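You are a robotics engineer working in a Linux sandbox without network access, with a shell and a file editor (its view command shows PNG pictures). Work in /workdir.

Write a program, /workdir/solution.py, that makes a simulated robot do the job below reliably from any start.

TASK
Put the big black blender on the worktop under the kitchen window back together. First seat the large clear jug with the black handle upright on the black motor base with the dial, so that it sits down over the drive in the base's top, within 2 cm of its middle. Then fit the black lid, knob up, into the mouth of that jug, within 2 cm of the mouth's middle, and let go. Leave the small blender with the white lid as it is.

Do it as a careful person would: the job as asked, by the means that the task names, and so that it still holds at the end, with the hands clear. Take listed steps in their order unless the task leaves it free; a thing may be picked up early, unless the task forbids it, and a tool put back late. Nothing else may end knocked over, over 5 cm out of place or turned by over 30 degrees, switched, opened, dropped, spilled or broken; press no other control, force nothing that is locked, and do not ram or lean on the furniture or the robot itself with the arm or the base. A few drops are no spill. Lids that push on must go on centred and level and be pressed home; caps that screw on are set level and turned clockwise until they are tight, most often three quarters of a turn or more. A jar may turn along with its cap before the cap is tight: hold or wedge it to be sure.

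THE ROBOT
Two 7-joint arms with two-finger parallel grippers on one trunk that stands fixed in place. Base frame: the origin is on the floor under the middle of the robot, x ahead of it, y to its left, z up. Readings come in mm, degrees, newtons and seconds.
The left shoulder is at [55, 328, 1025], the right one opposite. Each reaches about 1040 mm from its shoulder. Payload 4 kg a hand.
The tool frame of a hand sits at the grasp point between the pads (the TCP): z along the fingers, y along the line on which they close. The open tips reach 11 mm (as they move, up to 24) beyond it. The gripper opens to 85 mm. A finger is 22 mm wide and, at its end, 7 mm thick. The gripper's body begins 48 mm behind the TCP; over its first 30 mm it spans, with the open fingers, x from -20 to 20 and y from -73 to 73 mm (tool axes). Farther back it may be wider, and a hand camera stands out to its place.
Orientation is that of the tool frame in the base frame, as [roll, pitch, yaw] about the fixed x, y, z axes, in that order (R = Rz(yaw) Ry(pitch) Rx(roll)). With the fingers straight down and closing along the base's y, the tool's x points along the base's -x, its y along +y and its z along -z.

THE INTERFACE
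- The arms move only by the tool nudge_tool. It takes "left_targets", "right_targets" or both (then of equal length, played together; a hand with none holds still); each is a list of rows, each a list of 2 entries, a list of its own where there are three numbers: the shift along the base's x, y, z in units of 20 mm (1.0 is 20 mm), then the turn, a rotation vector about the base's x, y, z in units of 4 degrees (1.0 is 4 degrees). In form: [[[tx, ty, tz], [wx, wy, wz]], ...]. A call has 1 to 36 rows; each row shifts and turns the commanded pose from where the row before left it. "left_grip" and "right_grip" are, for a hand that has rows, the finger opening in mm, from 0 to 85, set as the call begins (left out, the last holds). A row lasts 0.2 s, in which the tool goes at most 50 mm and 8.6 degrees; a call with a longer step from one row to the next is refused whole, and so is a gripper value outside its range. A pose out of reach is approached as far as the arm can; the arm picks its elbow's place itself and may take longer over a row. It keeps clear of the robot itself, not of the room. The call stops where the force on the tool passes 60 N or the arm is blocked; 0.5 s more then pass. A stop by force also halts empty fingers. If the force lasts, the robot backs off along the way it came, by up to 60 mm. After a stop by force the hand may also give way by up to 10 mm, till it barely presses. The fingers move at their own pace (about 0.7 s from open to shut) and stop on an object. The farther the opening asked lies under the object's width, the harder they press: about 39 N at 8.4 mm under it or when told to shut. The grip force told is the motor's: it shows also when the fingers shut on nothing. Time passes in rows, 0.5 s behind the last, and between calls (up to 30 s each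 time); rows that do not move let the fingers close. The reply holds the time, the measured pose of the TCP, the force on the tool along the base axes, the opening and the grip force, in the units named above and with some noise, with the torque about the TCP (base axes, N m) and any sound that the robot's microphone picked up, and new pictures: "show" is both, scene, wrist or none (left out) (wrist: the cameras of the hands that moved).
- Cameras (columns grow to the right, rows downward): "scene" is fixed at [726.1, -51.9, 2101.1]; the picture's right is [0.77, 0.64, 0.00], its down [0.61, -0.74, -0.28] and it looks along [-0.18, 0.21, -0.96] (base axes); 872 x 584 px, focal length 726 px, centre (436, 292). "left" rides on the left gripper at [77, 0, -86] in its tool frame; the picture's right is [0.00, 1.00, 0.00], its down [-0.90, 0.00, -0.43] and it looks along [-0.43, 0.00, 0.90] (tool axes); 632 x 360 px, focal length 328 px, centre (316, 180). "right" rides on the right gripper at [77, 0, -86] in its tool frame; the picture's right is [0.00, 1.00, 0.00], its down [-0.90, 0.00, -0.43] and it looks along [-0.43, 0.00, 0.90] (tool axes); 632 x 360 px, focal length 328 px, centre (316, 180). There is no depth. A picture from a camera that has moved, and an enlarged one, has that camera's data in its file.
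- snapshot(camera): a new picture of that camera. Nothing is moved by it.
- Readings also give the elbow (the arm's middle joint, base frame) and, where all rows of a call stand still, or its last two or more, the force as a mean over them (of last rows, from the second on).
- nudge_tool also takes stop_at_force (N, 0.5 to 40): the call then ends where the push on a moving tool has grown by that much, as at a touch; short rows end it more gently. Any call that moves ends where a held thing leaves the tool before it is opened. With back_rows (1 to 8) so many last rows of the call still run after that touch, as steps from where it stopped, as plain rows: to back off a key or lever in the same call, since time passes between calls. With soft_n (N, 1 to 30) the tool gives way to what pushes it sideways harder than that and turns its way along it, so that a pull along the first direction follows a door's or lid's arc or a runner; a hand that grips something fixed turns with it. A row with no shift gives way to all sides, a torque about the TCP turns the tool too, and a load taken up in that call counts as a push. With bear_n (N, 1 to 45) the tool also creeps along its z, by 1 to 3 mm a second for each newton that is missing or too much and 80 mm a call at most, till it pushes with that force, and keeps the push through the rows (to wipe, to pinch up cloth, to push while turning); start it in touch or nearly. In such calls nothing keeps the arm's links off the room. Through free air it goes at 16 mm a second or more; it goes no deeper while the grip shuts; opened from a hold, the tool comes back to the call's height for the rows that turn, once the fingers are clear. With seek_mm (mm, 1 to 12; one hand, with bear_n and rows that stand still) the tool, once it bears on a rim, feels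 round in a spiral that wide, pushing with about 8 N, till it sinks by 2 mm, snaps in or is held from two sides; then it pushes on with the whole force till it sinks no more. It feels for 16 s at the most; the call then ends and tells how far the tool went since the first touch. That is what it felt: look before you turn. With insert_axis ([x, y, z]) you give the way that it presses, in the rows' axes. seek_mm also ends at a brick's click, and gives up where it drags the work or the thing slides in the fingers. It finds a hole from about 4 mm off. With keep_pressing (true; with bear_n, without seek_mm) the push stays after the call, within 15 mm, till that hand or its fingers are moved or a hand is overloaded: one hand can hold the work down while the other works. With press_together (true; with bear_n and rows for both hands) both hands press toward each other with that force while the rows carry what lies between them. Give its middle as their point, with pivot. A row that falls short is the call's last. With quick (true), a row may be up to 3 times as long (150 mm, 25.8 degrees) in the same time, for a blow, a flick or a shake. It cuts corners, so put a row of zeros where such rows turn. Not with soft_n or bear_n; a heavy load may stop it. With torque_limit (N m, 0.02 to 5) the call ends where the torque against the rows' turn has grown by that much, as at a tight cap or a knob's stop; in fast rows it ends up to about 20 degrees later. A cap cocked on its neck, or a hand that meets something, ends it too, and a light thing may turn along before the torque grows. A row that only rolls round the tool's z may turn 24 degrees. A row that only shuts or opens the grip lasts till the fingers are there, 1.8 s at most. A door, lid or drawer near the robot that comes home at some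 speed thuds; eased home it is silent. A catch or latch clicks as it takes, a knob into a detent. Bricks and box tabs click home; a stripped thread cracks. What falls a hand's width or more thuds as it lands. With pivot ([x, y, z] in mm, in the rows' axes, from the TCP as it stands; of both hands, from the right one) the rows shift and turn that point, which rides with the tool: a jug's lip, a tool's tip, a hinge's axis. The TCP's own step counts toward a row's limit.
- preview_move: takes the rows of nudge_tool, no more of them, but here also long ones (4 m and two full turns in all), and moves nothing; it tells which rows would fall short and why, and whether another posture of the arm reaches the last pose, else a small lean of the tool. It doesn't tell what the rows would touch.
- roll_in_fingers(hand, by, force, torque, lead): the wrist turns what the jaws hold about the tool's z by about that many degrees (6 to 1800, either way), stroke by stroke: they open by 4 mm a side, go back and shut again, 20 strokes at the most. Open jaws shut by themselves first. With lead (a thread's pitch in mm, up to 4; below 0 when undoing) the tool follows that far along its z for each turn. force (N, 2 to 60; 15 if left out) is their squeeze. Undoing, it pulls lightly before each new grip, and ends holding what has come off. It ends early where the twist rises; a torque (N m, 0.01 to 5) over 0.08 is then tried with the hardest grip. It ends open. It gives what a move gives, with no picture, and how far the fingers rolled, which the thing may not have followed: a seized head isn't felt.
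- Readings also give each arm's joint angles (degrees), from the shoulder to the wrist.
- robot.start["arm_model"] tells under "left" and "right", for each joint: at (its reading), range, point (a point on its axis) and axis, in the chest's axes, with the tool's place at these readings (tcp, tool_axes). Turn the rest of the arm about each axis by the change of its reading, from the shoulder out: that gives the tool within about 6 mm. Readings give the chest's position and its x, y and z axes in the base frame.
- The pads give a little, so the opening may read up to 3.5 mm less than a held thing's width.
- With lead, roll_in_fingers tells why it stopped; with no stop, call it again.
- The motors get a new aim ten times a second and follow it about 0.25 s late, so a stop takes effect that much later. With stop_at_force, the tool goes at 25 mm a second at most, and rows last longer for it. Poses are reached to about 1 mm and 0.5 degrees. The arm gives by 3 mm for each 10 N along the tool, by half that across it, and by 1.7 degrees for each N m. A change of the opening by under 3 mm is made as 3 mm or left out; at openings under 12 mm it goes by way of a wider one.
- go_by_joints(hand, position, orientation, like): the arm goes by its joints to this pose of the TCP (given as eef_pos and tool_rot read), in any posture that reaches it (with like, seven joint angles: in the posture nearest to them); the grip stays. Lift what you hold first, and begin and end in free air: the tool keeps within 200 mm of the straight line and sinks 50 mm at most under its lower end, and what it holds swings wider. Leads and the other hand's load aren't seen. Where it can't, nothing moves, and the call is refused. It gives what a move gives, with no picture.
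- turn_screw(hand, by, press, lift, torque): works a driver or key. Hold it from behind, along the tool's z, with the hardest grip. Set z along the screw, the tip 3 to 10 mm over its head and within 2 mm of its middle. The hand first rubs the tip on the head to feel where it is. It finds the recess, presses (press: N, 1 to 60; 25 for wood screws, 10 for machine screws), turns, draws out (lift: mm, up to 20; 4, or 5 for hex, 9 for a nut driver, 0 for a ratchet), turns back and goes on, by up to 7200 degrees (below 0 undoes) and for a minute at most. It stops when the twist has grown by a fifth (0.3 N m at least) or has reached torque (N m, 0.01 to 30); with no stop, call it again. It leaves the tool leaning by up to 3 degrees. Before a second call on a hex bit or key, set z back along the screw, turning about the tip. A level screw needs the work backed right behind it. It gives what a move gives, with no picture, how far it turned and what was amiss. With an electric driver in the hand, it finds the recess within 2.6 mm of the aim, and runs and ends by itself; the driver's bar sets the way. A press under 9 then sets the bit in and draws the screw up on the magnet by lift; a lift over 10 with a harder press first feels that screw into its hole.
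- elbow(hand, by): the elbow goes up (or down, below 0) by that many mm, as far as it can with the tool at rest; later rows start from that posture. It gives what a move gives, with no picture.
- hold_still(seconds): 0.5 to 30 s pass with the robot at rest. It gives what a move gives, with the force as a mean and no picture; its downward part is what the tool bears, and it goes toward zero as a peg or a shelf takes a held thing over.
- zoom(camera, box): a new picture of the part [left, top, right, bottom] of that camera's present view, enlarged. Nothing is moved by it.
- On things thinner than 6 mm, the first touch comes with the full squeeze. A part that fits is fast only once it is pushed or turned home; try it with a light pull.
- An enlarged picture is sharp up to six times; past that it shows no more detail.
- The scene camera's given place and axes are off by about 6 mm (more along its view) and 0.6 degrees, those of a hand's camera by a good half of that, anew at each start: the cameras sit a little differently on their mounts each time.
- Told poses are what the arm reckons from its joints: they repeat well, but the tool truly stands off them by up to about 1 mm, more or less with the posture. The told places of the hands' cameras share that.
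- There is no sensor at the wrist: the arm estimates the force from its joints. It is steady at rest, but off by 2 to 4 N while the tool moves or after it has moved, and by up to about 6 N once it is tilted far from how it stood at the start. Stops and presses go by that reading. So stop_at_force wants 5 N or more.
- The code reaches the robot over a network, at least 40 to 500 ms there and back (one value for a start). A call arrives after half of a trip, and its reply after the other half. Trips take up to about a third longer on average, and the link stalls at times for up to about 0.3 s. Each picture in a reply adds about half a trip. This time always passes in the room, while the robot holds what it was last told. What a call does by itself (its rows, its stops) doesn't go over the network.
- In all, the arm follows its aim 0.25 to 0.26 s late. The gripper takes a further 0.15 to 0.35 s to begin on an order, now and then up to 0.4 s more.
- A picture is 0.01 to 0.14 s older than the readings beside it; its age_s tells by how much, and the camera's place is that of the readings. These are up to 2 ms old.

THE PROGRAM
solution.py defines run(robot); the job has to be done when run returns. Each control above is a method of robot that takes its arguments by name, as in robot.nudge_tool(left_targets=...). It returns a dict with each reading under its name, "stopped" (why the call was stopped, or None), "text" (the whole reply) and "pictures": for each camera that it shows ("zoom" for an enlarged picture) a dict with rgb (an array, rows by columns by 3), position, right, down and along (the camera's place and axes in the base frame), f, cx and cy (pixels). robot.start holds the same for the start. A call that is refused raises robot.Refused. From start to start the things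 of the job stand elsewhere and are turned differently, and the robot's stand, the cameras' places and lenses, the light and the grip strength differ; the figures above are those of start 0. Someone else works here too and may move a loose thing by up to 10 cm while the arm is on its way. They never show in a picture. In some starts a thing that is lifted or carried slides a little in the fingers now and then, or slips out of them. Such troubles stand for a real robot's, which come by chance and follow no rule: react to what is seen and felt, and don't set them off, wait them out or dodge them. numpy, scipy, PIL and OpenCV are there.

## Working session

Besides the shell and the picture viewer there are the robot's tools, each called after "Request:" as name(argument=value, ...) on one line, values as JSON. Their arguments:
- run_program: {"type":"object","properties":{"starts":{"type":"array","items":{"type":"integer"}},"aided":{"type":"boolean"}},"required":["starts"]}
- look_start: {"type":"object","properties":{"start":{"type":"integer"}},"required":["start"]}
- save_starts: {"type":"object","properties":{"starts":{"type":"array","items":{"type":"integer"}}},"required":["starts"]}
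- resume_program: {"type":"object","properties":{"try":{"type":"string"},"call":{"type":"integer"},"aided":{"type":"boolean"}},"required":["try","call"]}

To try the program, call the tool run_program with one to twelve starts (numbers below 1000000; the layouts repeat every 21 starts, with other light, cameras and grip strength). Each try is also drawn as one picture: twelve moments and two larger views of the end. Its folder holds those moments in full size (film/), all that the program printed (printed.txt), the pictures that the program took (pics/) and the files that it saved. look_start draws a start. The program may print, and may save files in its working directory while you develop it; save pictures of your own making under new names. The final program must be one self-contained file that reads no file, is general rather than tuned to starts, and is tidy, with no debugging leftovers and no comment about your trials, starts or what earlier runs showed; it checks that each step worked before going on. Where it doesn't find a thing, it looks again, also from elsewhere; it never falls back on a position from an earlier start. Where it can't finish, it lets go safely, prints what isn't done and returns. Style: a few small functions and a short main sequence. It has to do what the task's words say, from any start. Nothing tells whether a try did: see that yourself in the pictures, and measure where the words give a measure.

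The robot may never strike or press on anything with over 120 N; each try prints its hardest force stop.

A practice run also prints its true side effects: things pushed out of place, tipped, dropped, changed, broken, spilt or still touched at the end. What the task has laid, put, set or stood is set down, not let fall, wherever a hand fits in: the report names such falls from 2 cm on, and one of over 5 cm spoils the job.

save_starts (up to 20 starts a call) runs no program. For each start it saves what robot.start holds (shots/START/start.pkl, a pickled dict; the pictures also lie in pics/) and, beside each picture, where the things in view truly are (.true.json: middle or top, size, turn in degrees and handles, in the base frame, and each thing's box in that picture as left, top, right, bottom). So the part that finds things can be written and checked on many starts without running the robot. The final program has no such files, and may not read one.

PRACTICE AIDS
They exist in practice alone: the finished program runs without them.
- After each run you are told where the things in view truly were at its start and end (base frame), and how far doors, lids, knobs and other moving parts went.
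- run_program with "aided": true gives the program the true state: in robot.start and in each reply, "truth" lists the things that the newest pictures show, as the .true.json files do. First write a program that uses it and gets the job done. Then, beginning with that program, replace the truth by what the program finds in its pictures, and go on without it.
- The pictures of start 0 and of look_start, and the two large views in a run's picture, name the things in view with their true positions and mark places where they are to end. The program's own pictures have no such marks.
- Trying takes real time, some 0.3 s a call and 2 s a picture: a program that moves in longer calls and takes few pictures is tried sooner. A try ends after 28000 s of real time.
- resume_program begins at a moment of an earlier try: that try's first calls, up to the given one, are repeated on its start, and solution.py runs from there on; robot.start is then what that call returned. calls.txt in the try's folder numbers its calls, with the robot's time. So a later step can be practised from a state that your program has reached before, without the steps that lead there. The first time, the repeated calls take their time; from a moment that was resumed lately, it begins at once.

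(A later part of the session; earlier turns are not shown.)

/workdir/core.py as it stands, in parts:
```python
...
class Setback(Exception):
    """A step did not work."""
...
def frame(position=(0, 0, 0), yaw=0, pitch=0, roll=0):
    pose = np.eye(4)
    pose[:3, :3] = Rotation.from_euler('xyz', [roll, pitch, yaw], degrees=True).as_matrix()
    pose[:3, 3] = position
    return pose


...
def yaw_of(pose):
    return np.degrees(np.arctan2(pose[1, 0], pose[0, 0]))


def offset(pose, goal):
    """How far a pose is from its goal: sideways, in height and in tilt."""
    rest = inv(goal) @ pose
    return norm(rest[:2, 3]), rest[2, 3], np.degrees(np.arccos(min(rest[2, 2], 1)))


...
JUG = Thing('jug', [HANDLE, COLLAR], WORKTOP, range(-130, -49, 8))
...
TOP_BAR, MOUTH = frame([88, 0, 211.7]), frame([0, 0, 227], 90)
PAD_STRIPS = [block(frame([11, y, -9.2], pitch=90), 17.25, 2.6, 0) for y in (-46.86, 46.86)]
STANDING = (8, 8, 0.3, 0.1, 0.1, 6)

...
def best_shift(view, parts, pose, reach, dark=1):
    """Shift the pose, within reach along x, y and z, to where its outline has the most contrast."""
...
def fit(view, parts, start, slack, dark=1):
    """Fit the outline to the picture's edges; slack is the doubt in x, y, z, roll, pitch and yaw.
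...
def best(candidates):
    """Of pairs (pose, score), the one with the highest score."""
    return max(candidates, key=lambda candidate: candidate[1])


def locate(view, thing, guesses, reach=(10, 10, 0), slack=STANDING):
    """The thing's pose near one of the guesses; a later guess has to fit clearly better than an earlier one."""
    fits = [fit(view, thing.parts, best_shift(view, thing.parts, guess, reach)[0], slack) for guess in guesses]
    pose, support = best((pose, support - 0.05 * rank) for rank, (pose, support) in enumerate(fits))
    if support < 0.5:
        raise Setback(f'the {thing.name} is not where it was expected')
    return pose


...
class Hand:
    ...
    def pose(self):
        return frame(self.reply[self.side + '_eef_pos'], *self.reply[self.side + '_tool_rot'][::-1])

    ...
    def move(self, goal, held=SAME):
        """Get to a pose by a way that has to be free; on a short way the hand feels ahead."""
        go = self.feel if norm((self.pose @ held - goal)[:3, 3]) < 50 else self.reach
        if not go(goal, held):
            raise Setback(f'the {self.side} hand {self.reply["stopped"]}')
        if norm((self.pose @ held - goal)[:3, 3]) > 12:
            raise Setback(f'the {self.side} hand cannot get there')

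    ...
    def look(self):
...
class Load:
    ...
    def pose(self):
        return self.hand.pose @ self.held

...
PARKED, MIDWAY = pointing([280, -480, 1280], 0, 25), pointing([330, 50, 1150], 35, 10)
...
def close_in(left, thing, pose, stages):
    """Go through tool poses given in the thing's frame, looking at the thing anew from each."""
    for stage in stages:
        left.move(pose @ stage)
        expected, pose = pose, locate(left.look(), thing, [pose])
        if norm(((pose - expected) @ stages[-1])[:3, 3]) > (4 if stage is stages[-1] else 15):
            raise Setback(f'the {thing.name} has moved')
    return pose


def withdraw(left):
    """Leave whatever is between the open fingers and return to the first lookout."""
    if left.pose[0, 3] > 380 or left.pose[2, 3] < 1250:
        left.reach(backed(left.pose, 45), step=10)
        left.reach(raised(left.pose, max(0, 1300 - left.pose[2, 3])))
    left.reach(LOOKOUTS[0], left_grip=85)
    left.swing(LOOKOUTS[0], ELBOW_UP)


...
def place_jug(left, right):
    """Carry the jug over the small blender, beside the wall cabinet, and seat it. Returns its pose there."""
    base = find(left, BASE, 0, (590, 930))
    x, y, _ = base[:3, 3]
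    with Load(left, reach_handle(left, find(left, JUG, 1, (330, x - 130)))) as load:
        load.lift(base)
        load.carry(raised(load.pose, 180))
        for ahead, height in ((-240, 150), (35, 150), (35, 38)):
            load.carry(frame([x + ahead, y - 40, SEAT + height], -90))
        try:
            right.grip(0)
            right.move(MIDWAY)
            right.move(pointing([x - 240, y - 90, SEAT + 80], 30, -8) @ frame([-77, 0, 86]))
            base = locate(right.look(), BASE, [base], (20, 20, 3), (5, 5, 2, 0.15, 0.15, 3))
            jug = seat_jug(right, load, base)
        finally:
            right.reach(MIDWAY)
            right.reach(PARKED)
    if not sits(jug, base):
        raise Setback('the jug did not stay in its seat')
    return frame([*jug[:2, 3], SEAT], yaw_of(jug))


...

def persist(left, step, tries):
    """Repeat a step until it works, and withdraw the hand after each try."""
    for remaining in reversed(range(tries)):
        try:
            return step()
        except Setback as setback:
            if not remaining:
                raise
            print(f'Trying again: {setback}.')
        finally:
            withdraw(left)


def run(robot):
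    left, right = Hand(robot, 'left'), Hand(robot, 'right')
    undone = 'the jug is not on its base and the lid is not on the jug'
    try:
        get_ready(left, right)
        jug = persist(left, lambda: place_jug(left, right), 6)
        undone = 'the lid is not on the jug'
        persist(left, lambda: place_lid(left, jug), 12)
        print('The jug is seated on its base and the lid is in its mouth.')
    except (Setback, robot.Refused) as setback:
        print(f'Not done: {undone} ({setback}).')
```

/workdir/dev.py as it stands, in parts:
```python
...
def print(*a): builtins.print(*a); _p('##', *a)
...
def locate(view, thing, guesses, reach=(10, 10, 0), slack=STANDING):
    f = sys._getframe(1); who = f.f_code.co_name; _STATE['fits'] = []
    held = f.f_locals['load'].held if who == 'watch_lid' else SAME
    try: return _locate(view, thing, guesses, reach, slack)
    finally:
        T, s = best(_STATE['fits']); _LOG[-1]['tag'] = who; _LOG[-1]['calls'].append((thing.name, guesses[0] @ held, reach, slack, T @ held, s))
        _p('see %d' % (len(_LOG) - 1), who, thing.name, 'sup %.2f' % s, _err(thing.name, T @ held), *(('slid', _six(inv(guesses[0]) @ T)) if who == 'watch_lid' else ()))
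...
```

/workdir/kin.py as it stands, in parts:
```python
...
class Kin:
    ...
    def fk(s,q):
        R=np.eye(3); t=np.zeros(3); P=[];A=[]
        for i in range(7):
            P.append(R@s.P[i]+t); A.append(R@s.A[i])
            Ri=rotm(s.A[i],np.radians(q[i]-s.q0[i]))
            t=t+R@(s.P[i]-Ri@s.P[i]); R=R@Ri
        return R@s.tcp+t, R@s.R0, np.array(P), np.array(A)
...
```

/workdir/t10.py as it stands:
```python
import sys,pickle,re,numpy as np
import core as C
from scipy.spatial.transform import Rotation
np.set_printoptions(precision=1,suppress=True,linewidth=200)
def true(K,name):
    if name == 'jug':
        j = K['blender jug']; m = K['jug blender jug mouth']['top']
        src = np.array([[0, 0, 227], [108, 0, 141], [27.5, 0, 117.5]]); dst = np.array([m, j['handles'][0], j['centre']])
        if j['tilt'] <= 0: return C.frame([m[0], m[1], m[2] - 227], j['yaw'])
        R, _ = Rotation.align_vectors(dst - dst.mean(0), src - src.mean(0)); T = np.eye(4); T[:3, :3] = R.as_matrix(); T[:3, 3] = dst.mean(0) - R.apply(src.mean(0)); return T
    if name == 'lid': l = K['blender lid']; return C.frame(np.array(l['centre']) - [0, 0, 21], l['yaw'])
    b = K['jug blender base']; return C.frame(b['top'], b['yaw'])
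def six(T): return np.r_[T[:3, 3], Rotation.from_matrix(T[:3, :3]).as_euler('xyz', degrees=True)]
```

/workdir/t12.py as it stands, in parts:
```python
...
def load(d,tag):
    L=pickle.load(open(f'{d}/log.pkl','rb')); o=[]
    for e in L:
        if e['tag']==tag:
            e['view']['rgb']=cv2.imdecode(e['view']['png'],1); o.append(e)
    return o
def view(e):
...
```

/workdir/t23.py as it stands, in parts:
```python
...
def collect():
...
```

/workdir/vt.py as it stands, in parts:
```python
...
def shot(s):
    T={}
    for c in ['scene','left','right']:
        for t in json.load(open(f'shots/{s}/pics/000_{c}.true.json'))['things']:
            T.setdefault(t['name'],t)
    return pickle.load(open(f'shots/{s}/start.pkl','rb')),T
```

```bash
cd /workdir && cat > t24.py <<'EOF'
from t12 import *
RUNS=sorted(glob.glob('runs/02[0-9]_*'))
chains=[]
for d in RUNS:
    L=pickle.load(open(f'{d}/log.pkl','rb')); ch=[]
    for e in L:
        if e['tag']=='close_in':
            e['view']['rgb']=cv2.imdecode(e['view']['png'],1); name=e['calls'][0][0]
            ch.append((name,view(e),e['calls'][0][1],true(e['known'],name),e['tool']))
        elif ch: chains.append((d[5:],ch)); ch=[]
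def run(label,slack,nfree,reach):
    out={'jug':[],'lid':[]}; mv=[]
    for d,ch in chains:
        name=ch[0][0]; th=C.JUG if name=='jug' else C.LID; P=C.TOP_BAR if name=='jug' else C.SAME; pose=ch[0][2]; G0=ch[0][3]
        for k,(_,v,g,G,tool) in enumerate(ch):
            if k<nfree: pose,s=C.fit(v,th.parts,C.best_shift(v,th.parts,pose,(10,10,0))[0],C.STANDING)
            else: pose,s=C.fit(v,th.parts,C.best_shift(v,th.parts,pose,reach)[0],slack)
            if np.linalg.norm((G-G0)[:3,3])>10 or k==0 and np.linalg.norm((G-g)[:3,3])>20: mv.append(s); break
            E=np.linalg.inv(G@P)@pose@P
            if k>=len(ch)-3 and len(ch)>=(6 if name=='jug' else 4): out[name].append([abs(E[0,3]),abs(E[1,3]),abs(E[2,3]),abs((C.yaw_of(E)+45)%90-45),s])
    print(label,slack,nfree,reach,'moved sup',np.round(mv,2).max())
    for n,a in out.items(): a=np.array(a); print('   ',n,len(a),'rms',np.round(np.sqrt((a[:,:4]**2).mean(0)),2).tolist(),'max',np.round(a[:,:4].max(0),1).tolist(),'sup %.2f %.2f'%(a[:,4].mean(),a[:,4].min()))
run('base',C.STANDING,9,(10,10,0))
for s in (2,1,.5,.25,.12):
    run('',(s,s,0.3,0.1,0.1,s/2),2,(0,0,0))
run('',(.25,.25,0.3,0.1,0.1,.12),1,(0,0,0))
run('',(.25,.25,0.3,0.1,0.1,.12),4,(0,0,0))
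EOF
time python3 t24.py
```

```text
base (8, 8, 0.3, 0.1, 0.1, 6) 9 (10, 10, 0) moved sup 0.32
    jug 30 rms [1.91, 2.8, 0.9, 2.81] max [5.1, 9.6, 2.0, 8.6] sup 0.83 0.64
    lid 30 rms [0.7, 0.85, 0.17, 0.29] max [1.7, 1.8, 0.7, 0.5] sup 1.00 0.95
 (2, 2, 0.3, 0.1, 0.1, 1.0) 2 (0, 0, 0) moved sup 0.32
    jug 30 rms [1.45, 2.74, 0.83, 0.83] max [3.8, 10.2, 2.0, 2.7] sup 0.83 0.62
    lid 30 rms [0.7, 0.85, 0.17, 0.29] max [1.7, 1.8, 0.7, 0.5] sup 1.00 0.95
 (1, 1, 0.3, 0.1, 0.1, 0.5) 2 (0, 0, 0) moved sup 0.32
    jug 30 rms [0.94, 1.45, 0.77, 0.52] max [2.8, 5.5, 2.0, 1.7] sup 0.83 0.54
    lid 30 rms [0.7, 0.85, 0.17, 0.29] max [1.7, 1.7, 0.8, 0.5] sup 1.00 0.95
 (0.5, 0.5, 0.3, 0.1, 0.1, 0.25) 2 (0, 0, 0) moved sup 0.32
    jug 30 rms [0.79, 0.7, 0.74, 0.42] max [2.5, 1.8, 1.9, 0.8] sup 0.85 0.71
    lid 30 rms [0.7, 0.84, 0.18, 0.29] max [1.7, 1.5, 0.8, 0.6] sup 1.00 0.95
 (0.25, 0.25, 0.3, 0.1, 0.1, 0.125) 2 (0, 0, 0) moved sup 0.32
    jug 30 rms [0.76, 0.74, 0.74, 0.45] max [2.1, 1.6, 1.9, 0.9] sup 0.84 0.71
    lid 30 rms [0.71, 0.82, 0.19, 0.3] max [1.7, 1.5, 0.8, 0.6] sup 0.99 0.88
 (0.12, 0.12, 0.3, 0.1, 0.1, 0.06) 2 (0, 0, 0) moved sup 0.32
    jug 30 rms [0.83, 0.85, 0.71, 0.46] max [2.1, 1.7, 1.7, 0.9] sup 0.83 0.70
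    lid 30 rms [0.73, 0.81, 0.21, 0.3] max [1.6, 1.5, 0.9, 0.5] sup 0.99 0.88
 (0.25, 0.25, 0.3, 0.1, 0.1, 0.12) 1 (0, 0, 0) moved sup 0.18
    jug 30 rms [0.76, 0.77, 0.73, 0.43] max [2.2, 1.8, 1.9, 0.9] sup 0.83 0.70
    lid 30 rms [0.77, 0.76, 0.25, 0.34] max [1.8, 1.6, 1.0, 0.8] sup 0.99 0.88
 (0.25, 0.25, 0.3, 0.1, 0.1, 0.12) 4 (0, 0, 0) moved sup 0.32
    jug 30 rms [0.75, 0.59, 0.74, 0.4] max [2.3, 1.5, 1.8, 0.6] sup 0.85 0.73
    lid 30 rms [0.7, 0.85, 0.17, 0.29] max [1.7, 1.8, 0.7, 0.5] sup 1.00 0.95
real	0m13.586s
user	0m13.578s
sys	0m0.244s
```

```bash
cd /workdir && cat > t25.py <<'EOF'
exec(open('t24.py').read().split('def run')[0])
rng=np.random.default_rng(0)
slack=(.4,.4,.3,.1,.1,.2)
for name,th,P in (('jug',C.JUG,C.TOP_BAR),('lid',C.LID,C.SAME)):
  for dist in (4,8,12,20,40):
    R=[]
    for d,ch in chains:
        if ch[0][0]!=name or len(ch)<(6 if name=='jug' else 4): continue
        for (_,v,g,G,tool) in ch[-2:]:
            for rep in range(4):
                a=rng.uniform(0,6.28); g=C.frame([dist*np.cos(a),dist*np.sin(a),0])@G
                T,s=C.fit(v,th.parts,g,slack); E=np.linalg.inv(G@P)@T@P
                R.append([s,abs(E[0,3]),abs(E[1,3]),np.linalg.norm(((T-g)@P)[:3,3])])
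    R=np.array(R); ok=R[:,0]>0.5; ok2=ok&(R[:,3]<4)
    print(name,dist,'accepted %.2f'%ok.mean(),'left err',R[ok,1:3].max(0) if ok.any() else '', 'and shift<4: %.2f'%ok2.mean(),R[ok2,1:3].max(0) if ok2.any() else '')
EOF
python3 t25.py
```

```text
jug 4 accepted 0.99 left err [2.9 3.7] and shift<4: 0.76 [2.9 3.7]
jug 8 accepted 0.39 left err [4.5 7.2] and shift<4: 0.25 [4.5 7.2]
jug 12 accepted 0.20 left err [ 7.5 11.1] and shift<4: 0.16 [ 7.5 11.1]
jug 20 accepted 0.03 left err [11.8 17.4] and shift<4: 0.03 [11.8 17.4]
jug 40 accepted 0.00 left err  and shift<4: 0.00 
lid 4 accepted 0.66 left err [3.8 3.8] and shift<4: 0.56 [3.8 3.8]
lid 8 accepted 0.16 left err [3.7 8. ] and shift<4: 0.01 [0.1 8. ]
lid 12 accepted 0.00 left err  and shift<4: 0.00 
lid 20 accepted 0.00 left err  and shift<4: 0.00 
lid 40 accepted 0.00 left err  and shift<4: 0.00 
```

```bash
cd /workdir && python3 - <<'EOF'
s=open('core.py').read()
def rep(a,b):
    global s
    assert s.count(a)==1,(s.count(a),a)
    s=s.replace(a,b)
rep('''    """Go through tool poses given in the thing's frame, looking at the thing anew from each."""
    for stage in stages:
        left.move(pose @ stage)
        expected, pose = pose, locate(left.look(), thing, [pose])
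        if norm(((pose - expected) @ stages[-1])[:3, 3]) > (4 if stage is stages[-1] else 15):
            raise Setback(f'the {thing.name} has moved')
    return pose
''','''    """Go through tool poses given in the thing's frame: measure it from the first two, then see that it stays put."""
    for count, stage in enumerate(stages):
        left.move(pose @ stage)
        reach, slack = ((10, 10, 0), STANDING) if count < 2 else ((0, 0, 0), MEASURED)
        pose = locate(left.look(), thing, [pose], reach, slack)
    return pose
''')
rep("STANDING = (8, 8, 0.3, 0.1, 0.1, 6)","STANDING, MEASURED = (8, 8, 0.3, 0.1, 0.1, 6), (0.4, 0.4, 0.3, 0.1, 0.1, 0.2)")
rep("def locate(view, thing, guesses, reach=(10, 10, 0), slack=STANDING):","def locate(view, thing, guesses, reach, slack):")
rep('''def withdraw(left):
    """Leave whatever is between the open fingers and return to the first lookout."""
''','''def park(right):
    if right.pose[1, 3] > MIDWAY[1, 3]:
        right.reach(MIDWAY)
    right.reach(PARKED)


def withdraw(left):
    """Leave whatever is between the open fingers and return to the first lookout."""
''')
rep('''        finally:
            right.reach(MIDWAY)
            right.reach(PARKED)
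''','''        finally:
            park(right)
''')
rep('''def persist(left, step, tries):
    """Repeat a step until it works, and withdraw the hand after each try."""
''','''def persist(left, right, step, tries):
    """Repeat a step until it works, and take the hands away after each try."""
''')
rep('''            withdraw(left)
''','''            withdraw(left)
            park(right)
''')
rep("persist(left, lambda: place_jug","persist(left, right, lambda: place_jug")
rep("persist(left, lambda: place_lid","persist(left, right, lambda: place_lid")
open('core.py','w').write(s)
EOF
cat > t26.py <<'EOF'
"""clearance of the left arm's links from the wall cabinet"""
import sys,re,glob,pickle,numpy as np
from kin import Kin
from vt import shot
np.set_printoptions(precision=0,suppress=True,linewidth=200)
poly=np.array([[900,47],[-175,47],[-470,335],[-1500,335]],float)
def dist(p):
    q=p[:2]; d=min(np.linalg.norm(q-(a+np.clip((q-a)@(b-a)/((b-a)@(b-a)),0,1)*(b-a))) for a,b in zip(poly,poly[1:]))
    inside=q[1]>np.interp(q[0],poly[::-1,0],poly[::-1,1])
    return np.hypot(0 if inside else d,max(0,1339.5-p[2]))
def clear(d):
    s=int(d.split('start')[1].split('_')[0]); st,T=shot(s%21); b=np.r_[T['jug blender base']['top'][:2],0]; K=Kin(st,'left'); out=[]
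    for l in open(d+'/out.txt'):
        m=re.match(r'm (\d+) l (\S+) \[.*?\] \[(.*?)\] E',l)
        if not m: continue
        q=np.array(m[3].split(),float); _,_,P,_=K.fk(q)
        out.append((min(dist(P[3]+(P[5]-P[3])*k-b) for k in np.linspace(0,1,8)),m[1],m[2],P[3],P[5]))
    return min(out,key=lambda o:o[0])
if __name__=='__main__':
  for pat in sys.argv[1:]:
    for d in sorted(glob.glob(f'runs/{pat}*')): c=clear(d); print(d[5:],'%.0f'%c[0],*c[1:])
EOF
python3 t26.py 019 02
```

```text
Traceback (most recent call last):
  File "/workdir/t26.py", line 21, in <module>
    for d in sorted(glob.glob(f'runs/{pat}*')): c=clear(d); print(d[5:],'%.0f'%c[0],*c[1:])
                                                  ~~~~~^^^
  File "/workdir/t26.py", line 18, in clear
    return min(out,key=lambda o:o[0])
ValueError: min() iterable argument is empty
```

```bash
cd /workdir && python3 t26.py 021 022; python3 t26.py 020
```

```text
021_start16 208 107 centre_jug [ 190.  338. 1425.] [ 476.  314. 1298.]
021_start19 225 191 press_home [ 331.  257. 1339.] [ 586.  298. 1519.]
021_start6 190 142 withdraw [-114.  570. 1323.] [  69.  380. 1493.]
021_start9 205 147 withdraw [ -63.  606. 1317.] [  66.  379. 1493.]
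022_start10 211 273 press_home [ 304.  230. 1353.] [ 555.  261. 1540.]
022_start12 130 184 withdraw [   4.  633. 1312.] [  67.  382. 1491.]
022_start3 126 53 withdraw [  37.  637. 1312.] [  67.  381. 1492.]
022_start4 130 216 withdraw [   5.  633. 1312.] [  66.  385. 1496.]
022_start5 132 59 withdraw [  18.  629. 1317.] [  68.  374. 1493.]
022_start8 128 155 seat_jug [ 272.  603. 1265.] [ 422.  329. 1297.]Traceback (most recent call last):
  File "/workdir/t26.py", line 21, in <module>
    for d in sorted(glob.glob(f'runs/{pat}*')): c=clear(d); print(d[5:],'%.0f'%c[0],*c[1:])
                                                  ~~~~~^^^
  File "/workdir/t26.py", line 18, in clear
    return min(out,key=lambda o:o[0])
ValueError: min() iterable argument is empty
```

```bash
cd /workdir && cat > t27.py <<'EOF'
from t23 import *
D=[x for x in collect() if x[0].startswith('watch_jug')]
for tag,d,v,th,guess,reach,slack,G in D:
    lead,c=C.best_shift(v,th.parts,guess,reach); T,s=C.fit(v,th.parts,lead,slack)
    if np.linalg.norm((T-G)[:3,3])>5:
        T2,s2=C.fit(v,th.parts,guess,slack)
        print(tag,d,'guess',six(np.linalg.inv(G)@guess),'lead',(lead-G)[:3,3],'%.3f'%c,'fit',(T-G)[:3,3],'%.2f'%s,'direct',(T2-G)[:3,3],'%.2f'%s2)
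EOF
python3 t27.py
```

```text
watch_jug:jug seated runs/020_start0 guess [1.8 0.3 1.3 0.3 0.3 0.5] lead [-1.9  0.4  1.3] 0.121 fit [-25.5   1.5   0.4] 0.57 direct [0.7 0.1 1. ] 0.86
watch_jug:jug hover runs/021_start16 guess [-6.9 -0.1  2.3  0.2  2.6 -0.4] lead [21.3 15.1 -3.4] 0.084 fit [ 8.2 11.7 -6.4] 0.64 direct [-0.  -2.  -0.3] 0.94
watch_jug:jug hover runs/022_start10 guess [ 3.2  5.   3.1  0.6 -0.4 -3.6] lead [ 5.2 -2.9  3. ] 0.112 fit [ 4.3 -2.3  2.5] 0.84 direct [ 4.3 -2.3  2.5] 0.84
watch_jug:jug hover runs/022_start12 guess [  3.1   0.3  -3.4  -1.2  -2.1 -13.5] lead [11.5  2.4 -6.1] 0.116 fit [ 3.7  1.4 -3.1] 0.90 direct [ 3.3  1.4 -3. ] 0.90
```

```bash
cd /workdir && cat > t28.py <<'EOF'
from t12 import *
import collections
from core import *
RUNS=sorted(glob.glob('runs/019*')+glob.glob('runs/02[0-9]_*'))
S=collections.defaultdict(list); rng=np.random.default_rng(0)
for d in RUNS:
    for e in load(d,'watch_jug'):
        v=view(e); G=true(e['known'],'jug'); g0=e['calls'][0][1]
        for rep in range(2):
            g=g0 if rep==0 else g0@TOP_BAR@frame(rng.normal(0,1.5,3),*rng.normal(0,1,3)*[3,1.5,1.5])@inv(TOP_BAR)
            guesses=[g @ TOP_BAR @ frame(yaw=-12 * sag, pitch=-7 * sag) @ inv(TOP_BAR) for sag in (0, 0.5, 1)]
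            sl=(6,6,6,3,3,4)
            A=[fit(v,JUG.parts,x,sl) for x in guesses]; B=[fit(v,JUG.parts,best_shift(v,JUG.parts,x,(20,20,10))[0],sl) for x in guesses]
            I=[x for ab in zip(A,B) for x in ab]
            for name,F,h in (('now',B,.05),('inter',I,.025),('inter.01',I,.01),('direct',A,.05)):
                T,s=best((p,s-h*k) for k,(p,s) in enumerate(F))
                first=np.linalg.norm((G-g0)[:3,3])>5
                S[name,rep,'far' if first else 'seated' if G[2,3]<1083 else 'hover'].append([*(T-G)[:3,3],offset(T,G)[2],s])
for k in sorted(S,key=lambda k:(k[2],k[1])):
    a=np.array(S[k]); print(k,len(a),'mean',a[:,:3].mean(0),'sd',a[:,:3].std(0),'max',np.abs(a[:,:4]).max(0),'sup %.2f'%a[:,4].min())
EOF
time python3 t28.py
```

```text
('now', 0, 'far') 31 mean [ 1.2 -0.8  0.9] sd [1.6 1.2 1.4] max [5.3 3.  3.2 2.2] sup 0.82
('inter', 0, 'far') 31 mean [ 1.2 -0.6  1. ] sd [1.7 1.4 1.3] max [5.8 4.1 3.  1.2] sup 0.82
('inter.01', 0, 'far') 31 mean [ 1.3 -0.6  1. ] sd [1.8 1.4 1.3] max [5.8 4.1 3.  1.7] sup 0.82
('direct', 0, 'far') 31 mean [ 1.2 -0.7  1. ] sd [1.6 1.4 1.3] max [5.8 4.1 3.  1.6] sup 0.82
('now', 1, 'far') 31 mean [ 1.2 -0.7  1. ] sd [1.8 1.5 1.3] max [6.5 4.6 3.  1.6] sup 0.83
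('inter', 1, 'far') 31 mean [ 1.2 -0.6  1. ] sd [1.7 1.4 1.3] max [5.8 3.5 3.  1.4] sup 0.81
('inter.01', 1, 'far') 31 mean [ 1.2 -0.7  1. ] sd [1.7 1.4 1.3] max [5.8 3.5 3.  1.6] sup 0.83
('direct', 1, 'far') 31 mean [ 1.3 -0.6  1. ] sd [1.7 1.4 1.3] max [5.8 3.5 3.  2.1] sup 0.76
('now', 0, 'hover') 55 mean [0.5 0.1 1. ] sd [1.4 1.3 1.3] max [4.2 3.5 3.4 1.7] sup 0.79
('inter', 0, 'hover') 55 mean [0.4 0.1 1. ] sd [1.4 1.3 1.3] max [4.2 3.3 3.4 1.7] sup 0.80
('inter.01', 0, 'hover') 55 mean [ 0.4 -0.   1. ] sd [1.4 1.4 1.3] max [4.2 3.5 3.4 1.9] sup 0.80
('direct', 0, 'hover') 55 mean [0.4 0.1 1. ] sd [1.4 1.3 1.3] max [4.2 3.3 3.4 1.7] sup 0.80
('now', 1, 'hover') 55 mean [0.6 0.1 1. ] sd [1.6 1.3 1.4] max [5.7 3.2 4.  2.1] sup 0.78
('inter', 1, 'hover') 55 mean [ 0.5 -0.   1. ] sd [1.6 1.4 1.4] max [5.7 5.1 4.  2.1] sup 0.78
('inter.01', 1, 'hover') 55 mean [ 0.5 -0.   1. ] sd [1.6 1.4 1.4] max [5.7 5.1 4.  2.1] sup 0.78
('direct', 1, 'hover') 55 mean [ 0.5 -0.5  0.8] sd [1.4 2.6 2.5] max [ 4.4 13.4 15.   4.5] sup 0.15
('now', 0, 'seated') 48 mean [-0.2  0.2  1.3] sd [1.2 1.4 1.1] max [5.1 3.5 3.2 1.4] sup 0.74
('inter', 0, 'seated') 48 mean [-0.3  0.2  1.3] sd [0.9 1.4 1.1] max [2.1 3.5 3.2 1.2] sup 0.78
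('inter.01', 0, 'seated') 48 mean [-0.3  0.2  1.3] sd [0.9 1.4 1.1] max [2.1 3.5 3.2 1.2] sup 0.78
('direct', 0, 'seated') 48 mean [-0.3  0.2  1.3] sd [0.9 1.4 1.1] max [2.1 3.5 3.2 1.2] sup 0.78
('now', 1, 'seated') 48 mean [-0.4  0.2  1.3] sd [1.  1.4 1.1] max [2.5 3.5 3.7 1.2] sup 0.78
('inter', 1, 'seated') 48 mean [-0.3  0.2  1.3] sd [1.  1.4 1.1] max [2.8 3.4 3.5 1.3] sup 0.76
('inter.01', 1, 'seated') 48 mean [-0.3  0.2  1.3] sd [1.  1.4 1.1] max [2.8 3.5 3.7 1.3] sup 0.79
('direct', 1, 'seated') 48 mean [-2.2 -0.4  1.6] sd [6.2 2.9 1.2] max [28.7 14.9  3.8  7.2] sup 0.39
real	0m43.677s
user	0m43.644s
sys	0m3.827s
```

```bash
cd /workdir && python3 - <<'EOF'
s=open('core.py').read()
def rep(a,b):
    global s
    assert s.count(a)==1,(s.count(a),a)
    s=s.replace(a,b)
rep('''    fits = [fit(view, thing.parts, best_shift(view, thing.parts, guess, reach)[0], slack) for guess in guesses]
    pose, support = best((pose, support - 0.05 * rank) for rank, (pose, support) in enumerate(fits))
''','''    fits = [fit(view, thing.parts, start, slack)
            for guess in guesses for start in (guess, best_shift(view, thing.parts, guess, reach)[0])]
    pose, support = best((pose, support - 0.02 * rank) for rank, (pose, support) in enumerate(fits))
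''')
open('core.py','w').write(s)
s=open('dev.py').read()
rep('''def locate(view, thing, guesses, reach=(10, 10, 0), slack=STANDING):''','''def locate(view, thing, guesses, reach, slack):''')
rep('''T, s = best(_STATE['fits']);''','''T, s = _STATE['fits'][int(np.argmax([s - 0.02 * k for k, (_, s) in enumerate(_STATE['fits'])]))];''')
open('dev.py','w').write(s)
EOF
cat core.py dev.py > solution.py && python3 -c "import solution"; awk 'length>120' core.py; grep -A12 "held thing left" runs/022_start10/out.txt | cut -c1-150 | sed 's/  */ /g'
```

```text
m 203 l lift [508 447 987] [-118 -60 -99 106 0 41 -79] E [ 220 -1 1230] F [1 1 1] w0 STOP stopped in row 3 (left hand): the held thing left
m 208 l let_go [ 498 392 1019] [-111 -59 -95 102 0 51 -79] E [ 176 -15 1237] F [0 2 1] w60 
## Trying again: the fingers hold nothing.
m 210 l withdraw [ 491 354 1041] [-107 -58 -94 98 1 59 -80] E [ 151 -19 1242] F [2 1 1] w60 
m 213 l withdraw [ 491 354 1300] [-111 -41 -85 63 11 88 -62] E [ 152 63 1337] F [1 1 1] w60 
m 216 l withdraw [ 330 378 1329] [ 9 -41 10 102 6 60 2] E [-211 380 1343] F [ 1 3 -1] w85 
m 218 l withdraw [ 330 380 1330] [ 4 -40 10 102 0 60 7] E [-209 353 1347] F [ 0 2 -1] w85 
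m 221 l look_at_mouth [ 581 310 1370] [-89 -22 -88 76 27 54 -53] E [ 45 170 1414] F [0 2 2] w85 
see 30 look_at_mouth jug sup 0.81 true [ 728 424 1080] y-89 t0 err [ 1.1 0.1 -0. ] y0.2 t0.0
m 225 l find [ 330 380 1330] [ 2 -40 10 102 -1 60 9] E [-209 347 1348] F [0 2 0] w85 
see 31 search lid sup 0.99 true [505 445 925] y127 t0 err [1.4 0.3 0. ] y0.2 t0.0
m 233 l close_in [ 498 400 1120] [-109 -52 -88 94 4 60 -72] E [ 159 11 1281] F [0 1 2] w60 
see 32 close_in lid sup 0.93 true [505 445 925] y127 t0 err [0.7 0.1 0.1] y-0.1 t0.0
```

Request:
run_program(starts=[5,13,15,17,18,20], aided=true)

```text
start 5: the program ran to its end; ended at 304 s after 123 calls; force stops 0; side effects: none; picture: runs/023_start5/film.png
truly, at the start (base frame, mm): blender jug middle [548.0, -105.0, 1043.0], turned -90.0 degrees; jug blender base top [830.0, 425.0, 1080.0], turned -90.0 degrees; blender lid middle [566.0, 333.0, 946.0], turned -68.0 degrees; jug blender jug mouth top [548.0, -78.0, 1152.0], turned -90.0 degrees; dishwasher tablet middle [401.0, 572.0, 937.0], turned 1.0 degrees; dishwasher tablet dish middle [418.0, 586.0, 935.0], turned 0.0 degrees; jug blender paddle middle [548.0, -78.0, 943.0], turned to 0.0 degrees (shut 0.0, open 360.0); air fryer right start button middle [714.0, -170.0, 1189.0], slid to -0.0 (shut 0.0, open 2.0); jug blender speed dial middle [728.0, 425.0, 985.0], turned to 0.0 degrees (shut 0.0, open 120.0); blender cup middle [760.0, 250.0, 1138.0], turned -90.0 degrees; cup lid middle [760.0, 250.0, 1213.0], turned -90.0 degrees; personal blender middle [760.0, 250.0, 1004.0], turned -90.0 degrees; strawberry middle [626.0, 644.0, 944.0], turned -88.0 degrees; air fryer heat dial middle [707.0, -45.0, 1189.0], turned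 to 0.0 degrees (shut 0.0, open 210.0)
truly, at the end (base frame, mm): blender jug middle [831.0, 398.0, 1198.0], turned -89.0 degrees; blender lid middle [826.0, 423.0, 1328.0], turned -85.0 degrees; jug blender jug mouth top [830.0, 425.0, 1307.0], turned -89.0 degrees; dishwasher tablet middle [401.0, 572.0, 937.0], turned 1.0 degrees
truly, parts that move: jug blender paddle turns from 0 (shut) to 360 (open) degrees: 0 at the start, 0 to 0.1 on the way, 0.1 at the end; air fryer right start button slides from 0 (shut) to 2 (open) mm: -0 at the start, -0 to -0 on the way, -0 at the end; jug blender speed dial turns from 0 (shut) to 120 (open) degrees: 0 at the start, 0 to 0 on the way, 0 at the end; air fryer heat dial turns from 0 (shut) to 210 (open) degrees: 0 at the start, 0 to 0 on the way, 0 at the end; air fryer left start button slides from 0 (shut) to 2 (open) mm: -0 at the start, -0 to -0 on the way, -0 at the end; air fryer right basket slides from 0 (shut) to 200 (open) mm: 0 at the start, 0 to 0 on the way, 0 at the end; air fryer left basket slides from 0 (shut) to 200 (open) mm: 0 at the start, 0 to 0 on the way, 0 at the end; kitchen top drawer slides from 0 (shut) to 390 (open) mm: 0 at the start, 0 to 0 on the way, 0 at the end
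Trying again: the fingers hold nothing.
The jug is seated on its base and the lid is in its mouth.

start 13: the program ran to its end; ended at 246 s after 115 calls; force stops 0; side effects: none; picture: runs/023_start13/film.png
truly, at the start (base frame, mm): blender jug middle [546.0, 125.0, 1043.0], turned -90.0 degrees; jug blender base top [780.0, 425.0, 1080.0], turned -90.0 degrees; blender lid middle [545.0, 467.0, 946.0], turned -36.0 degrees; jug blender jug mouth top [546.0, 152.0, 1152.0], turned -90.0 degrees; dishwasher tablet middle [351.0, 572.0, 937.0], turned 1.0 degrees; jug blender paddle middle [546.0, 152.0, 943.0], turned to 0.0 degrees (shut 0.0, open 360.0); dishwasher tablet dish middle [368.0, 586.0, 935.0], turned 0.0 degrees; personal blender mix button middle [658.0, 250.0, 1000.0], slid to -0.0 (shut 0.0, open 2.0); blender cup middle [710.0, 250.0, 1138.0], turned -90.0 degrees; jug blender speed dial middle [678.0, 425.0, 985.0], turned to 0.0 degrees (shut 0.0, open 120.0); personal blender paddle middle [710.0, 250.0, 1093.0], turned to 0.0 degrees (shut 0.0, open 360.0); cup lid middle [710.0, 250.0, 1213.0], turned -90.0 degrees; personal blender middle [710.0, 250.0, 1004.0], turned -90.0 degrees; air fryer left start button middle [664.0, 80.0, 1189.0], slid to -0.0 (shut 0.0, open 2.0); air fryer heat dial middle [657.0, -45.0, 1189.0], turned to 0.0 degrees (shut 0.0, open 210.0); strawberry middle [576.0, 644.0, 944.0], turned -88.0 degrees
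truly, at the end (base frame, mm): blender jug middle [780.0, 399.0, 1198.0], turned -90.0 degrees; jug blender base top [780.0, 425.0, 1080.0], turned -90.0 degrees; blender lid middle [776.0, 426.0, 1328.0], turned -88.0 degrees; jug blender jug mouth top [780.0, 427.0, 1307.0], turned -90.0 degrees; cup lid middle [710.0, 250.0, 1213.0], turned -90.0 degrees; dishwasher tablet middle [351.0, 572.0, 937.0], turned 1.0 degrees
truly, parts that move: jug blender paddle turns from 0 (shut) to 360 (open) degrees: 0 at the start, 0 to 0.3 on the way, -0 at the end; personal blender mix button slides from 0 (shut) to 2 (open) mm: -0 at the start, -0 to -0 on the way, -0 at the end; jug blender speed dial turns from 0 (shut) to 120 (open) degrees: 0 at the start, 0 to 0 on the way, 0 at the end; personal blender paddle turns from 0 (shut) to 360 (open) degrees: 0 at the start, 0 to 0 on the way, 0 at the end; air fryer left start button slides from 0 (shut) to 2 (open) mm: -0 at the start, -0 to -0 on the way, -0 at the end; air fryer heat dial turns from 0 (shut) to 210 (open) degrees: 0 at the start, 0 to 0 on the way, 0 at the end; air fryer right basket slides from 0 (shut) to 200 (open) mm: 0 at the start, 0 to 0 on the way, 0 at the end; air fryer left basket slides from 0 (shut) to 200 (open) mm: 0 at the start, 0 to 0 on the way, 0 at the end
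Trying again: the jug is not where it was expected.
The jug is seated on its base and the lid is in its mouth.

start 15: the program ran to its end; ended at 230 s after 101 calls; force stops 0; side effects: none; picture: runs/023_start15/film.png
truly, at the start (base frame, mm): blender jug middle [553.0, -61.0, 1043.0], turned -90.0 degrees; jug blender base top [830.0, 425.0, 1080.0], turned -90.0 degrees; blender lid middle [596.0, 420.0, 946.0], turned 110.0 degrees; jug blender jug mouth top [553.0, -34.0, 1152.0], turned -90.0 degrees; dishwasher tablet middle [401.0, 572.0, 937.0], turned 1.0 degrees; dishwasher tablet dish middle [418.0, 586.0, 935.0], turned 0.0 degrees; air fryer right start button middle [714.0, -170.0, 1189.0], slid to -0.0 (shut 0.0, open 2.0); jug blender speed dial middle [728.0, 425.0, 985.0], turned to 0.0 degrees (shut 0.0, open 120.0); blender cup middle [760.0, 250.0, 1138.0], turned -90.0 degrees; personal blender paddle middle [760.0, 250.0, 1093.0], turned to 0.0 degrees (shut 0.0, open 360.0); jug blender paddle middle [553.0, -34.0, 943.0], turned to 0.0 degrees (shut 0.0, open 360.0); cup lid middle [760.0, 250.0, 1213.0], turned -90.0 degrees; personal blender middle [760.0, 250.0, 1004.0], turned -90.0 degrees; air fryer left start button middle [714.0, 80.0, 1189.0], slid to -0.0 (shut 0.0, open 2.0); strawberry middle [626.0, 644.0, 944.0], turned -88.0 degrees; air fryer heat dial middle [707.0, -45.0, 1189.0], turned to 0.0 degrees (shut 0.0, open 210.0)
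truly, at the end (base frame, mm): blender jug middle [828.0, 398.0, 1198.0], turned -90.0 degrees; jug blender base top [830.0, 425.0, 1080.0], turned -90.0 degrees; blender lid middle [828.0, 428.0, 1328.0], turned 90.0 degrees; jug blender jug mouth top [828.0, 426.0, 1307.0], turned -90.0 degrees; dishwasher tablet middle [401.0, 572.0, 937.0], turned 1.0 degrees
truly, parts that move: air fryer right start button slides from 0 (shut) to 2 (open) mm: -0 at the start, -0 to -0 on the way, -0 at the end; jug blender speed dial turns from 0 (shut) to 120 (open) degrees: 0 at the start, 0 to 0 on the way, 0 at the end; personal blender paddle turns from 0 (shut) to 360 (open) degrees: 0 at the start, 0 to 0 on the way, 0 at the end; jug blender paddle turns from 0 (shut) to 360 (open) degrees: 0 at the start, -0.2 to 0.1 on the way, 0.1 at the end; air fryer left start button slides from 0 (shut) to 2 (open) mm: -0 at the start, -0 to -0 on the way, -0 at the end; air fryer heat dial turns from 0 (shut) to 210 (open) degrees: 0 at the start, 0 to 0 on the way, 0 at the end; air fryer right basket slides from 0 (shut) to 200 (open) mm: 0 at the start, 0 to 0 on the way, 0 at the end; air fryer left basket slides from 0 (shut) to 200 (open) mm: 0 at the start, 0 to 0 on the way, 0 at the end
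The jug is seated on its base and the lid is in its mouth.

start 17: the program ran to its end; ended at 275 s after 117 calls; force stops 0; side effects: none; picture: runs/023_start17/film.png
truly, at the start (base frame, mm): blender jug middle [561.0, -35.0, 1043.0], turned -90.0 degrees; jug blender base top [830.0, 425.0, 1080.0], turned -90.0 degrees; blender lid middle [597.0, 366.0, 946.0], turned 69.0 degrees; jug blender jug mouth top [561.0, -8.0, 1152.0], turned -90.0 degrees; dishwasher tablet middle [401.0, 572.0, 937.0], turned 1.0 degrees; dishwasher tablet dish middle [418.0, 586.0, 935.0], turned 0.0 degrees; air fryer right start button middle [714.0, -170.0, 1189.0], slid to -0.0 (shut 0.0, open 2.0); jug blender speed dial middle [728.0, 425.0, 985.0], turned to 0.0 degrees (shut 0.0, open 120.0); blender cup middle [760.0, 250.0, 1138.0], turned -90.0 degrees; cup lid middle [760.0, 250.0, 1213.0], turned -90.0 degrees; personal blender middle [760.0, 250.0, 1004.0], turned -90.0 degrees; jug blender paddle middle [561.0, -8.0, 943.0], turned to 0.0 degrees (shut 0.0, open 360.0); air fryer left start button middle [714.0, 80.0, 1189.0], slid to -0.0 (shut 0.0, open 2.0); strawberry middle [626.0, 644.0, 944.0], turned -88.0 degrees; air fryer heat dial middle [707.0, -45.0, 1189.0], turned to 0.0 degrees (shut 0.0, open 210.0)
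truly, at the end (base frame, mm): blender jug middle [831.0, 401.0, 1198.0], turned -90.0 degrees; jug blender base top [830.0, 425.0, 1080.0], turned -90.0 degrees; blender lid middle [828.0, 425.0, 1328.0], turned 87.0 degrees; jug blender jug mouth top [831.0, 428.0, 1307.0], turned -90.0 degrees; dishwasher tablet middle [401.0, 572.0, 937.0], turned 1.0 degrees
truly, parts that move: air fryer right start button slides from 0 (shut) to 2 (open) mm: -0 at the start, -0 to -0 on the way, -0 at the end; jug blender speed dial turns from 0 (shut) to 120 (open) degrees: 0 at the start, 0 to 0 on the way, 0 at the end; jug blender paddle turns from 0 (shut) to 360 (open) degrees: 0 at the start, -0.2 to 0.1 on the way, -0.2 at the end; air fryer left start button slides from 0 (shut) to 2 (open) mm: -0 at the start, -0 to -0 on the way, -0 at the end; air fryer heat dial turns from 0 (shut) to 210 (open) degrees: 0 at the start, 0 to 0 on the way, 0 at the end; air fryer right basket slides from 0 (shut) to 200 (open) mm: 0 at the start, 0 to 0 on the way, 0 at the end; air fryer left basket slides from 0 (shut) to 200 (open) mm: 0 at the start, 0 to 0 on the way, 0 at the end; kitchen top drawer slides from 0 (shut) to 390 (open) mm: 0 at the start, 0 to 0 on the way, 0 at the end
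Trying again: the jug is not where it was expected.
The jug is seated on its base and the lid is in its mouth.

start 18: the program ran to its end; ended at 265 s after 126 calls; force stops 0; side effects: none; picture: runs/023_start18/film.png
truly, at the start (base frame, mm): blender jug middle [470.0, -63.0, 1043.0], turned -90.0 degrees; jug blender base top [730.0, 425.0, 1080.0], turned -90.0 degrees; blender lid middle [500.0, 286.0, 946.0], turned -169.0 degrees; jug blender jug mouth top [470.0, -36.0, 1152.0], turned -90.0 degrees; personal blender mix button middle [608.0, 250.0, 1000.0], slid to -0.0 (shut 0.0, open 2.0); blender cup middle [660.0, 250.0, 1138.0], turned -90.0 degrees; jug blender speed dial middle [628.0, 425.0, 985.0], turned to 0.0 degrees (shut 0.0, open 120.0); cup lid middle [660.0, 250.0, 1213.0], turned -90.0 degrees; dishwasher tablet middle [301.0, 572.0, 937.0], turned 1.0 degrees; dishwasher tablet dish middle [318.0, 586.0, 935.0], turned 0.0 degrees; personal blender middle [660.0, 250.0, 1004.0], turned -90.0 degrees; jug blender paddle middle [470.0, -36.0, 943.0], turned to 0.0 degrees (shut 0.0, open 360.0); air fryer heat dial middle [607.0, -45.0, 1189.0], turned to 0.0 degrees (shut 0.0, open 210.0); jug blender middle [730.0, 425.0, 1006.0], turned -90.0 degrees; strawberry middle [526.0, 644.0, 944.0], turned -88.0 degrees; paper towel roll middle [670.0, -600.0, 1073.0], turned -90.0 degrees
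truly, at the end (base frame, mm): blender jug middle [726.0, 401.0, 1198.0], turned -91.0 degrees; jug blender base top [730.0, 425.0, 1080.0], turned -90.0 degrees; blender lid middle [726.0, 428.0, 1328.0], turned -179.0 degrees; jug blender jug mouth top [726.0, 429.0, 1307.0], turned -91.0 degrees; cup lid middle [660.0, 250.0, 1213.0], turned -90.0 degrees; blender cup middle [660.0, 250.0, 1138.0], turned -90.0 degrees; dishwasher tablet middle [301.0, 572.0, 937.0], turned 1.0 degrees; corner bowl cupboard door middle [372.0, 624.0, 1701.0], turned to 0.0 degrees (shut 0.0, open 105.0); dishwasher tablet dish middle [318.0, 586.0, 935.0], turned 0.0 degrees
truly, parts that move: personal blender mix button slides from 0 (shut) to 2 (open) mm: -0 at the start, -0 to -0 on the way, -0 at the end; jug blender speed dial turns from 0 (shut) to 120 (open) degrees: 0 at the start, 0 to 0 on the way, 0 at the end; jug blender paddle turns from 0 (shut) to 360 (open) degrees: 0 at the start, -0.2 to 0 on the way, -0.2 at the end; air fryer heat dial turns from 0 (shut) to 210 (open) degrees: 0 at the start, 0 to 0 on the way, 0 at the end; air fryer right basket slides from 0 (shut) to 200 (open) mm: 0 at the start, 0 to 0 on the way, 0 at the end; corner bowl cupboard door turns from 0 (shut) to 105 (open) degrees: 0 at the start, 0 to 0 on the way, 0 at the end; personal blender paddle turns from 0 (shut) to 360 (open) degrees: 0 at the start, 0 to 0 on the way, 0 at the end; air fryer left start button slides from 0 (shut) to 2 (open) mm: -0 at the start, -0 to -0 on the way, -0 at the end
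Trying again: the left hand stopped in row 4 (left hand): the held thing left the tool; the commanded pose is now the measured one.
The jug is seated on its base and the lid is in its mouth.

start 20: the program ran to its end; ended at 254 s after 115 calls; force stops 0; side effects: none; picture: runs/023_start20/film.png
truly, at the start (base frame, mm): blender jug middle [474.0, 96.0, 1043.0], turned -90.0 degrees; jug blender base top [730.0, 425.0, 1080.0], turned -90.0 degrees; blender lid middle [505.0, 480.0, 946.0], turned 77.0 degrees; jug blender jug mouth top [474.0, 123.0, 1152.0], turned -90.0 degrees; personal blender mix button middle [608.0, 250.0, 1000.0], slid to -0.0 (shut 0.0, open 2.0); blender cup middle [660.0, 250.0, 1138.0], turned -90.0 degrees; jug blender paddle middle [474.0, 123.0, 943.0], turned to 0.0 degrees (shut 0.0, open 360.0); jug blender speed dial middle [628.0, 425.0, 985.0], turned to 0.0 degrees (shut 0.0, open 120.0); cup lid middle [660.0, 250.0, 1213.0], turned -90.0 degrees; dishwasher tablet middle [301.0, 572.0, 937.0], turned 1.0 degrees; dishwasher tablet dish middle [318.0, 586.0, 935.0], turned 0.0 degrees; personal blender middle [660.0, 250.0, 1004.0], turned -90.0 degrees; air fryer left start button middle [614.0, 80.0, 1189.0], slid to -0.0 (shut 0.0, open 2.0); air fryer heat dial middle [607.0, -45.0, 1189.0], turned to 0.0 degrees (shut 0.0, open 210.0); jug blender middle [730.0, 425.0, 1006.0], turned -90.0 degrees; strawberry middle [526.0, 644.0, 944.0], turned -88.0 degrees
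truly, at the end (base frame, mm): blender jug middle [730.0, 397.0, 1198.0], turned -91.0 degrees; jug blender base top [730.0, 425.0, 1080.0], turned -90.0 degrees; blender lid middle [728.0, 424.0, 1328.0], turned 90.0 degrees; jug blender jug mouth top [730.0, 424.0, 1307.0], turned -91.0 degrees; cup lid middle [660.0, 250.0, 1213.0], turned -90.0 degrees; blender cup middle [660.0, 250.0, 1138.0], turned -90.0 degrees; air fryer left start button middle [614.0, 80.0, 1189.0], slid to -0.0 (shut 0.0, open 2.0); dishwasher tablet middle [301.0, 572.0, 937.0], turned 1.0 degrees; corner bowl cupboard door middle [372.0, 624.0, 1701.0], turned to 0.0 degrees (shut 0.0, open 105.0); dishwasher tablet dish middle [318.0, 586.0, 935.0], turned 0.0 degrees
truly, parts that move: personal blender mix button slides from 0 (shut) to 2 (open) mm: -0 at the start, -0 to -0 on the way, -0 at the end; jug blender paddle turns from 0 (shut) to 360 (open) degrees: 0 at the start, 0 to 1.4 on the way, 1.4 at the end; jug blender speed dial turns from 0 (shut) to 120 (open) degrees: 0 at the start, 0 to 0 on the way, 0 at the end; air fryer left start button slides from 0 (shut) to 2 (open) mm: -0 at the start, -0 to -0 on the way, -0 at the end; air fryer heat dial turns from 0 (shut) to 210 (open) degrees: 0 at the start, 0 to 0 on the way, 0 at the end; air fryer right basket slides from 0 (shut) to 200 (open) mm: 0 at the start, 0 to 0 on the way, 0 at the end; corner bowl cupboard door turns from 0 (shut) to 105 (open) degrees: 0 at the start, 0 to 0 on the way, 0 at the end; personal blender paddle turns from 0 (shut) to 360 (open) degrees: 0 at the start, 0 to 0 on the way, 0 at the end
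Trying again: the jug is not where it was expected.
The jug is seated on its base and the lid is in its mouth.
```

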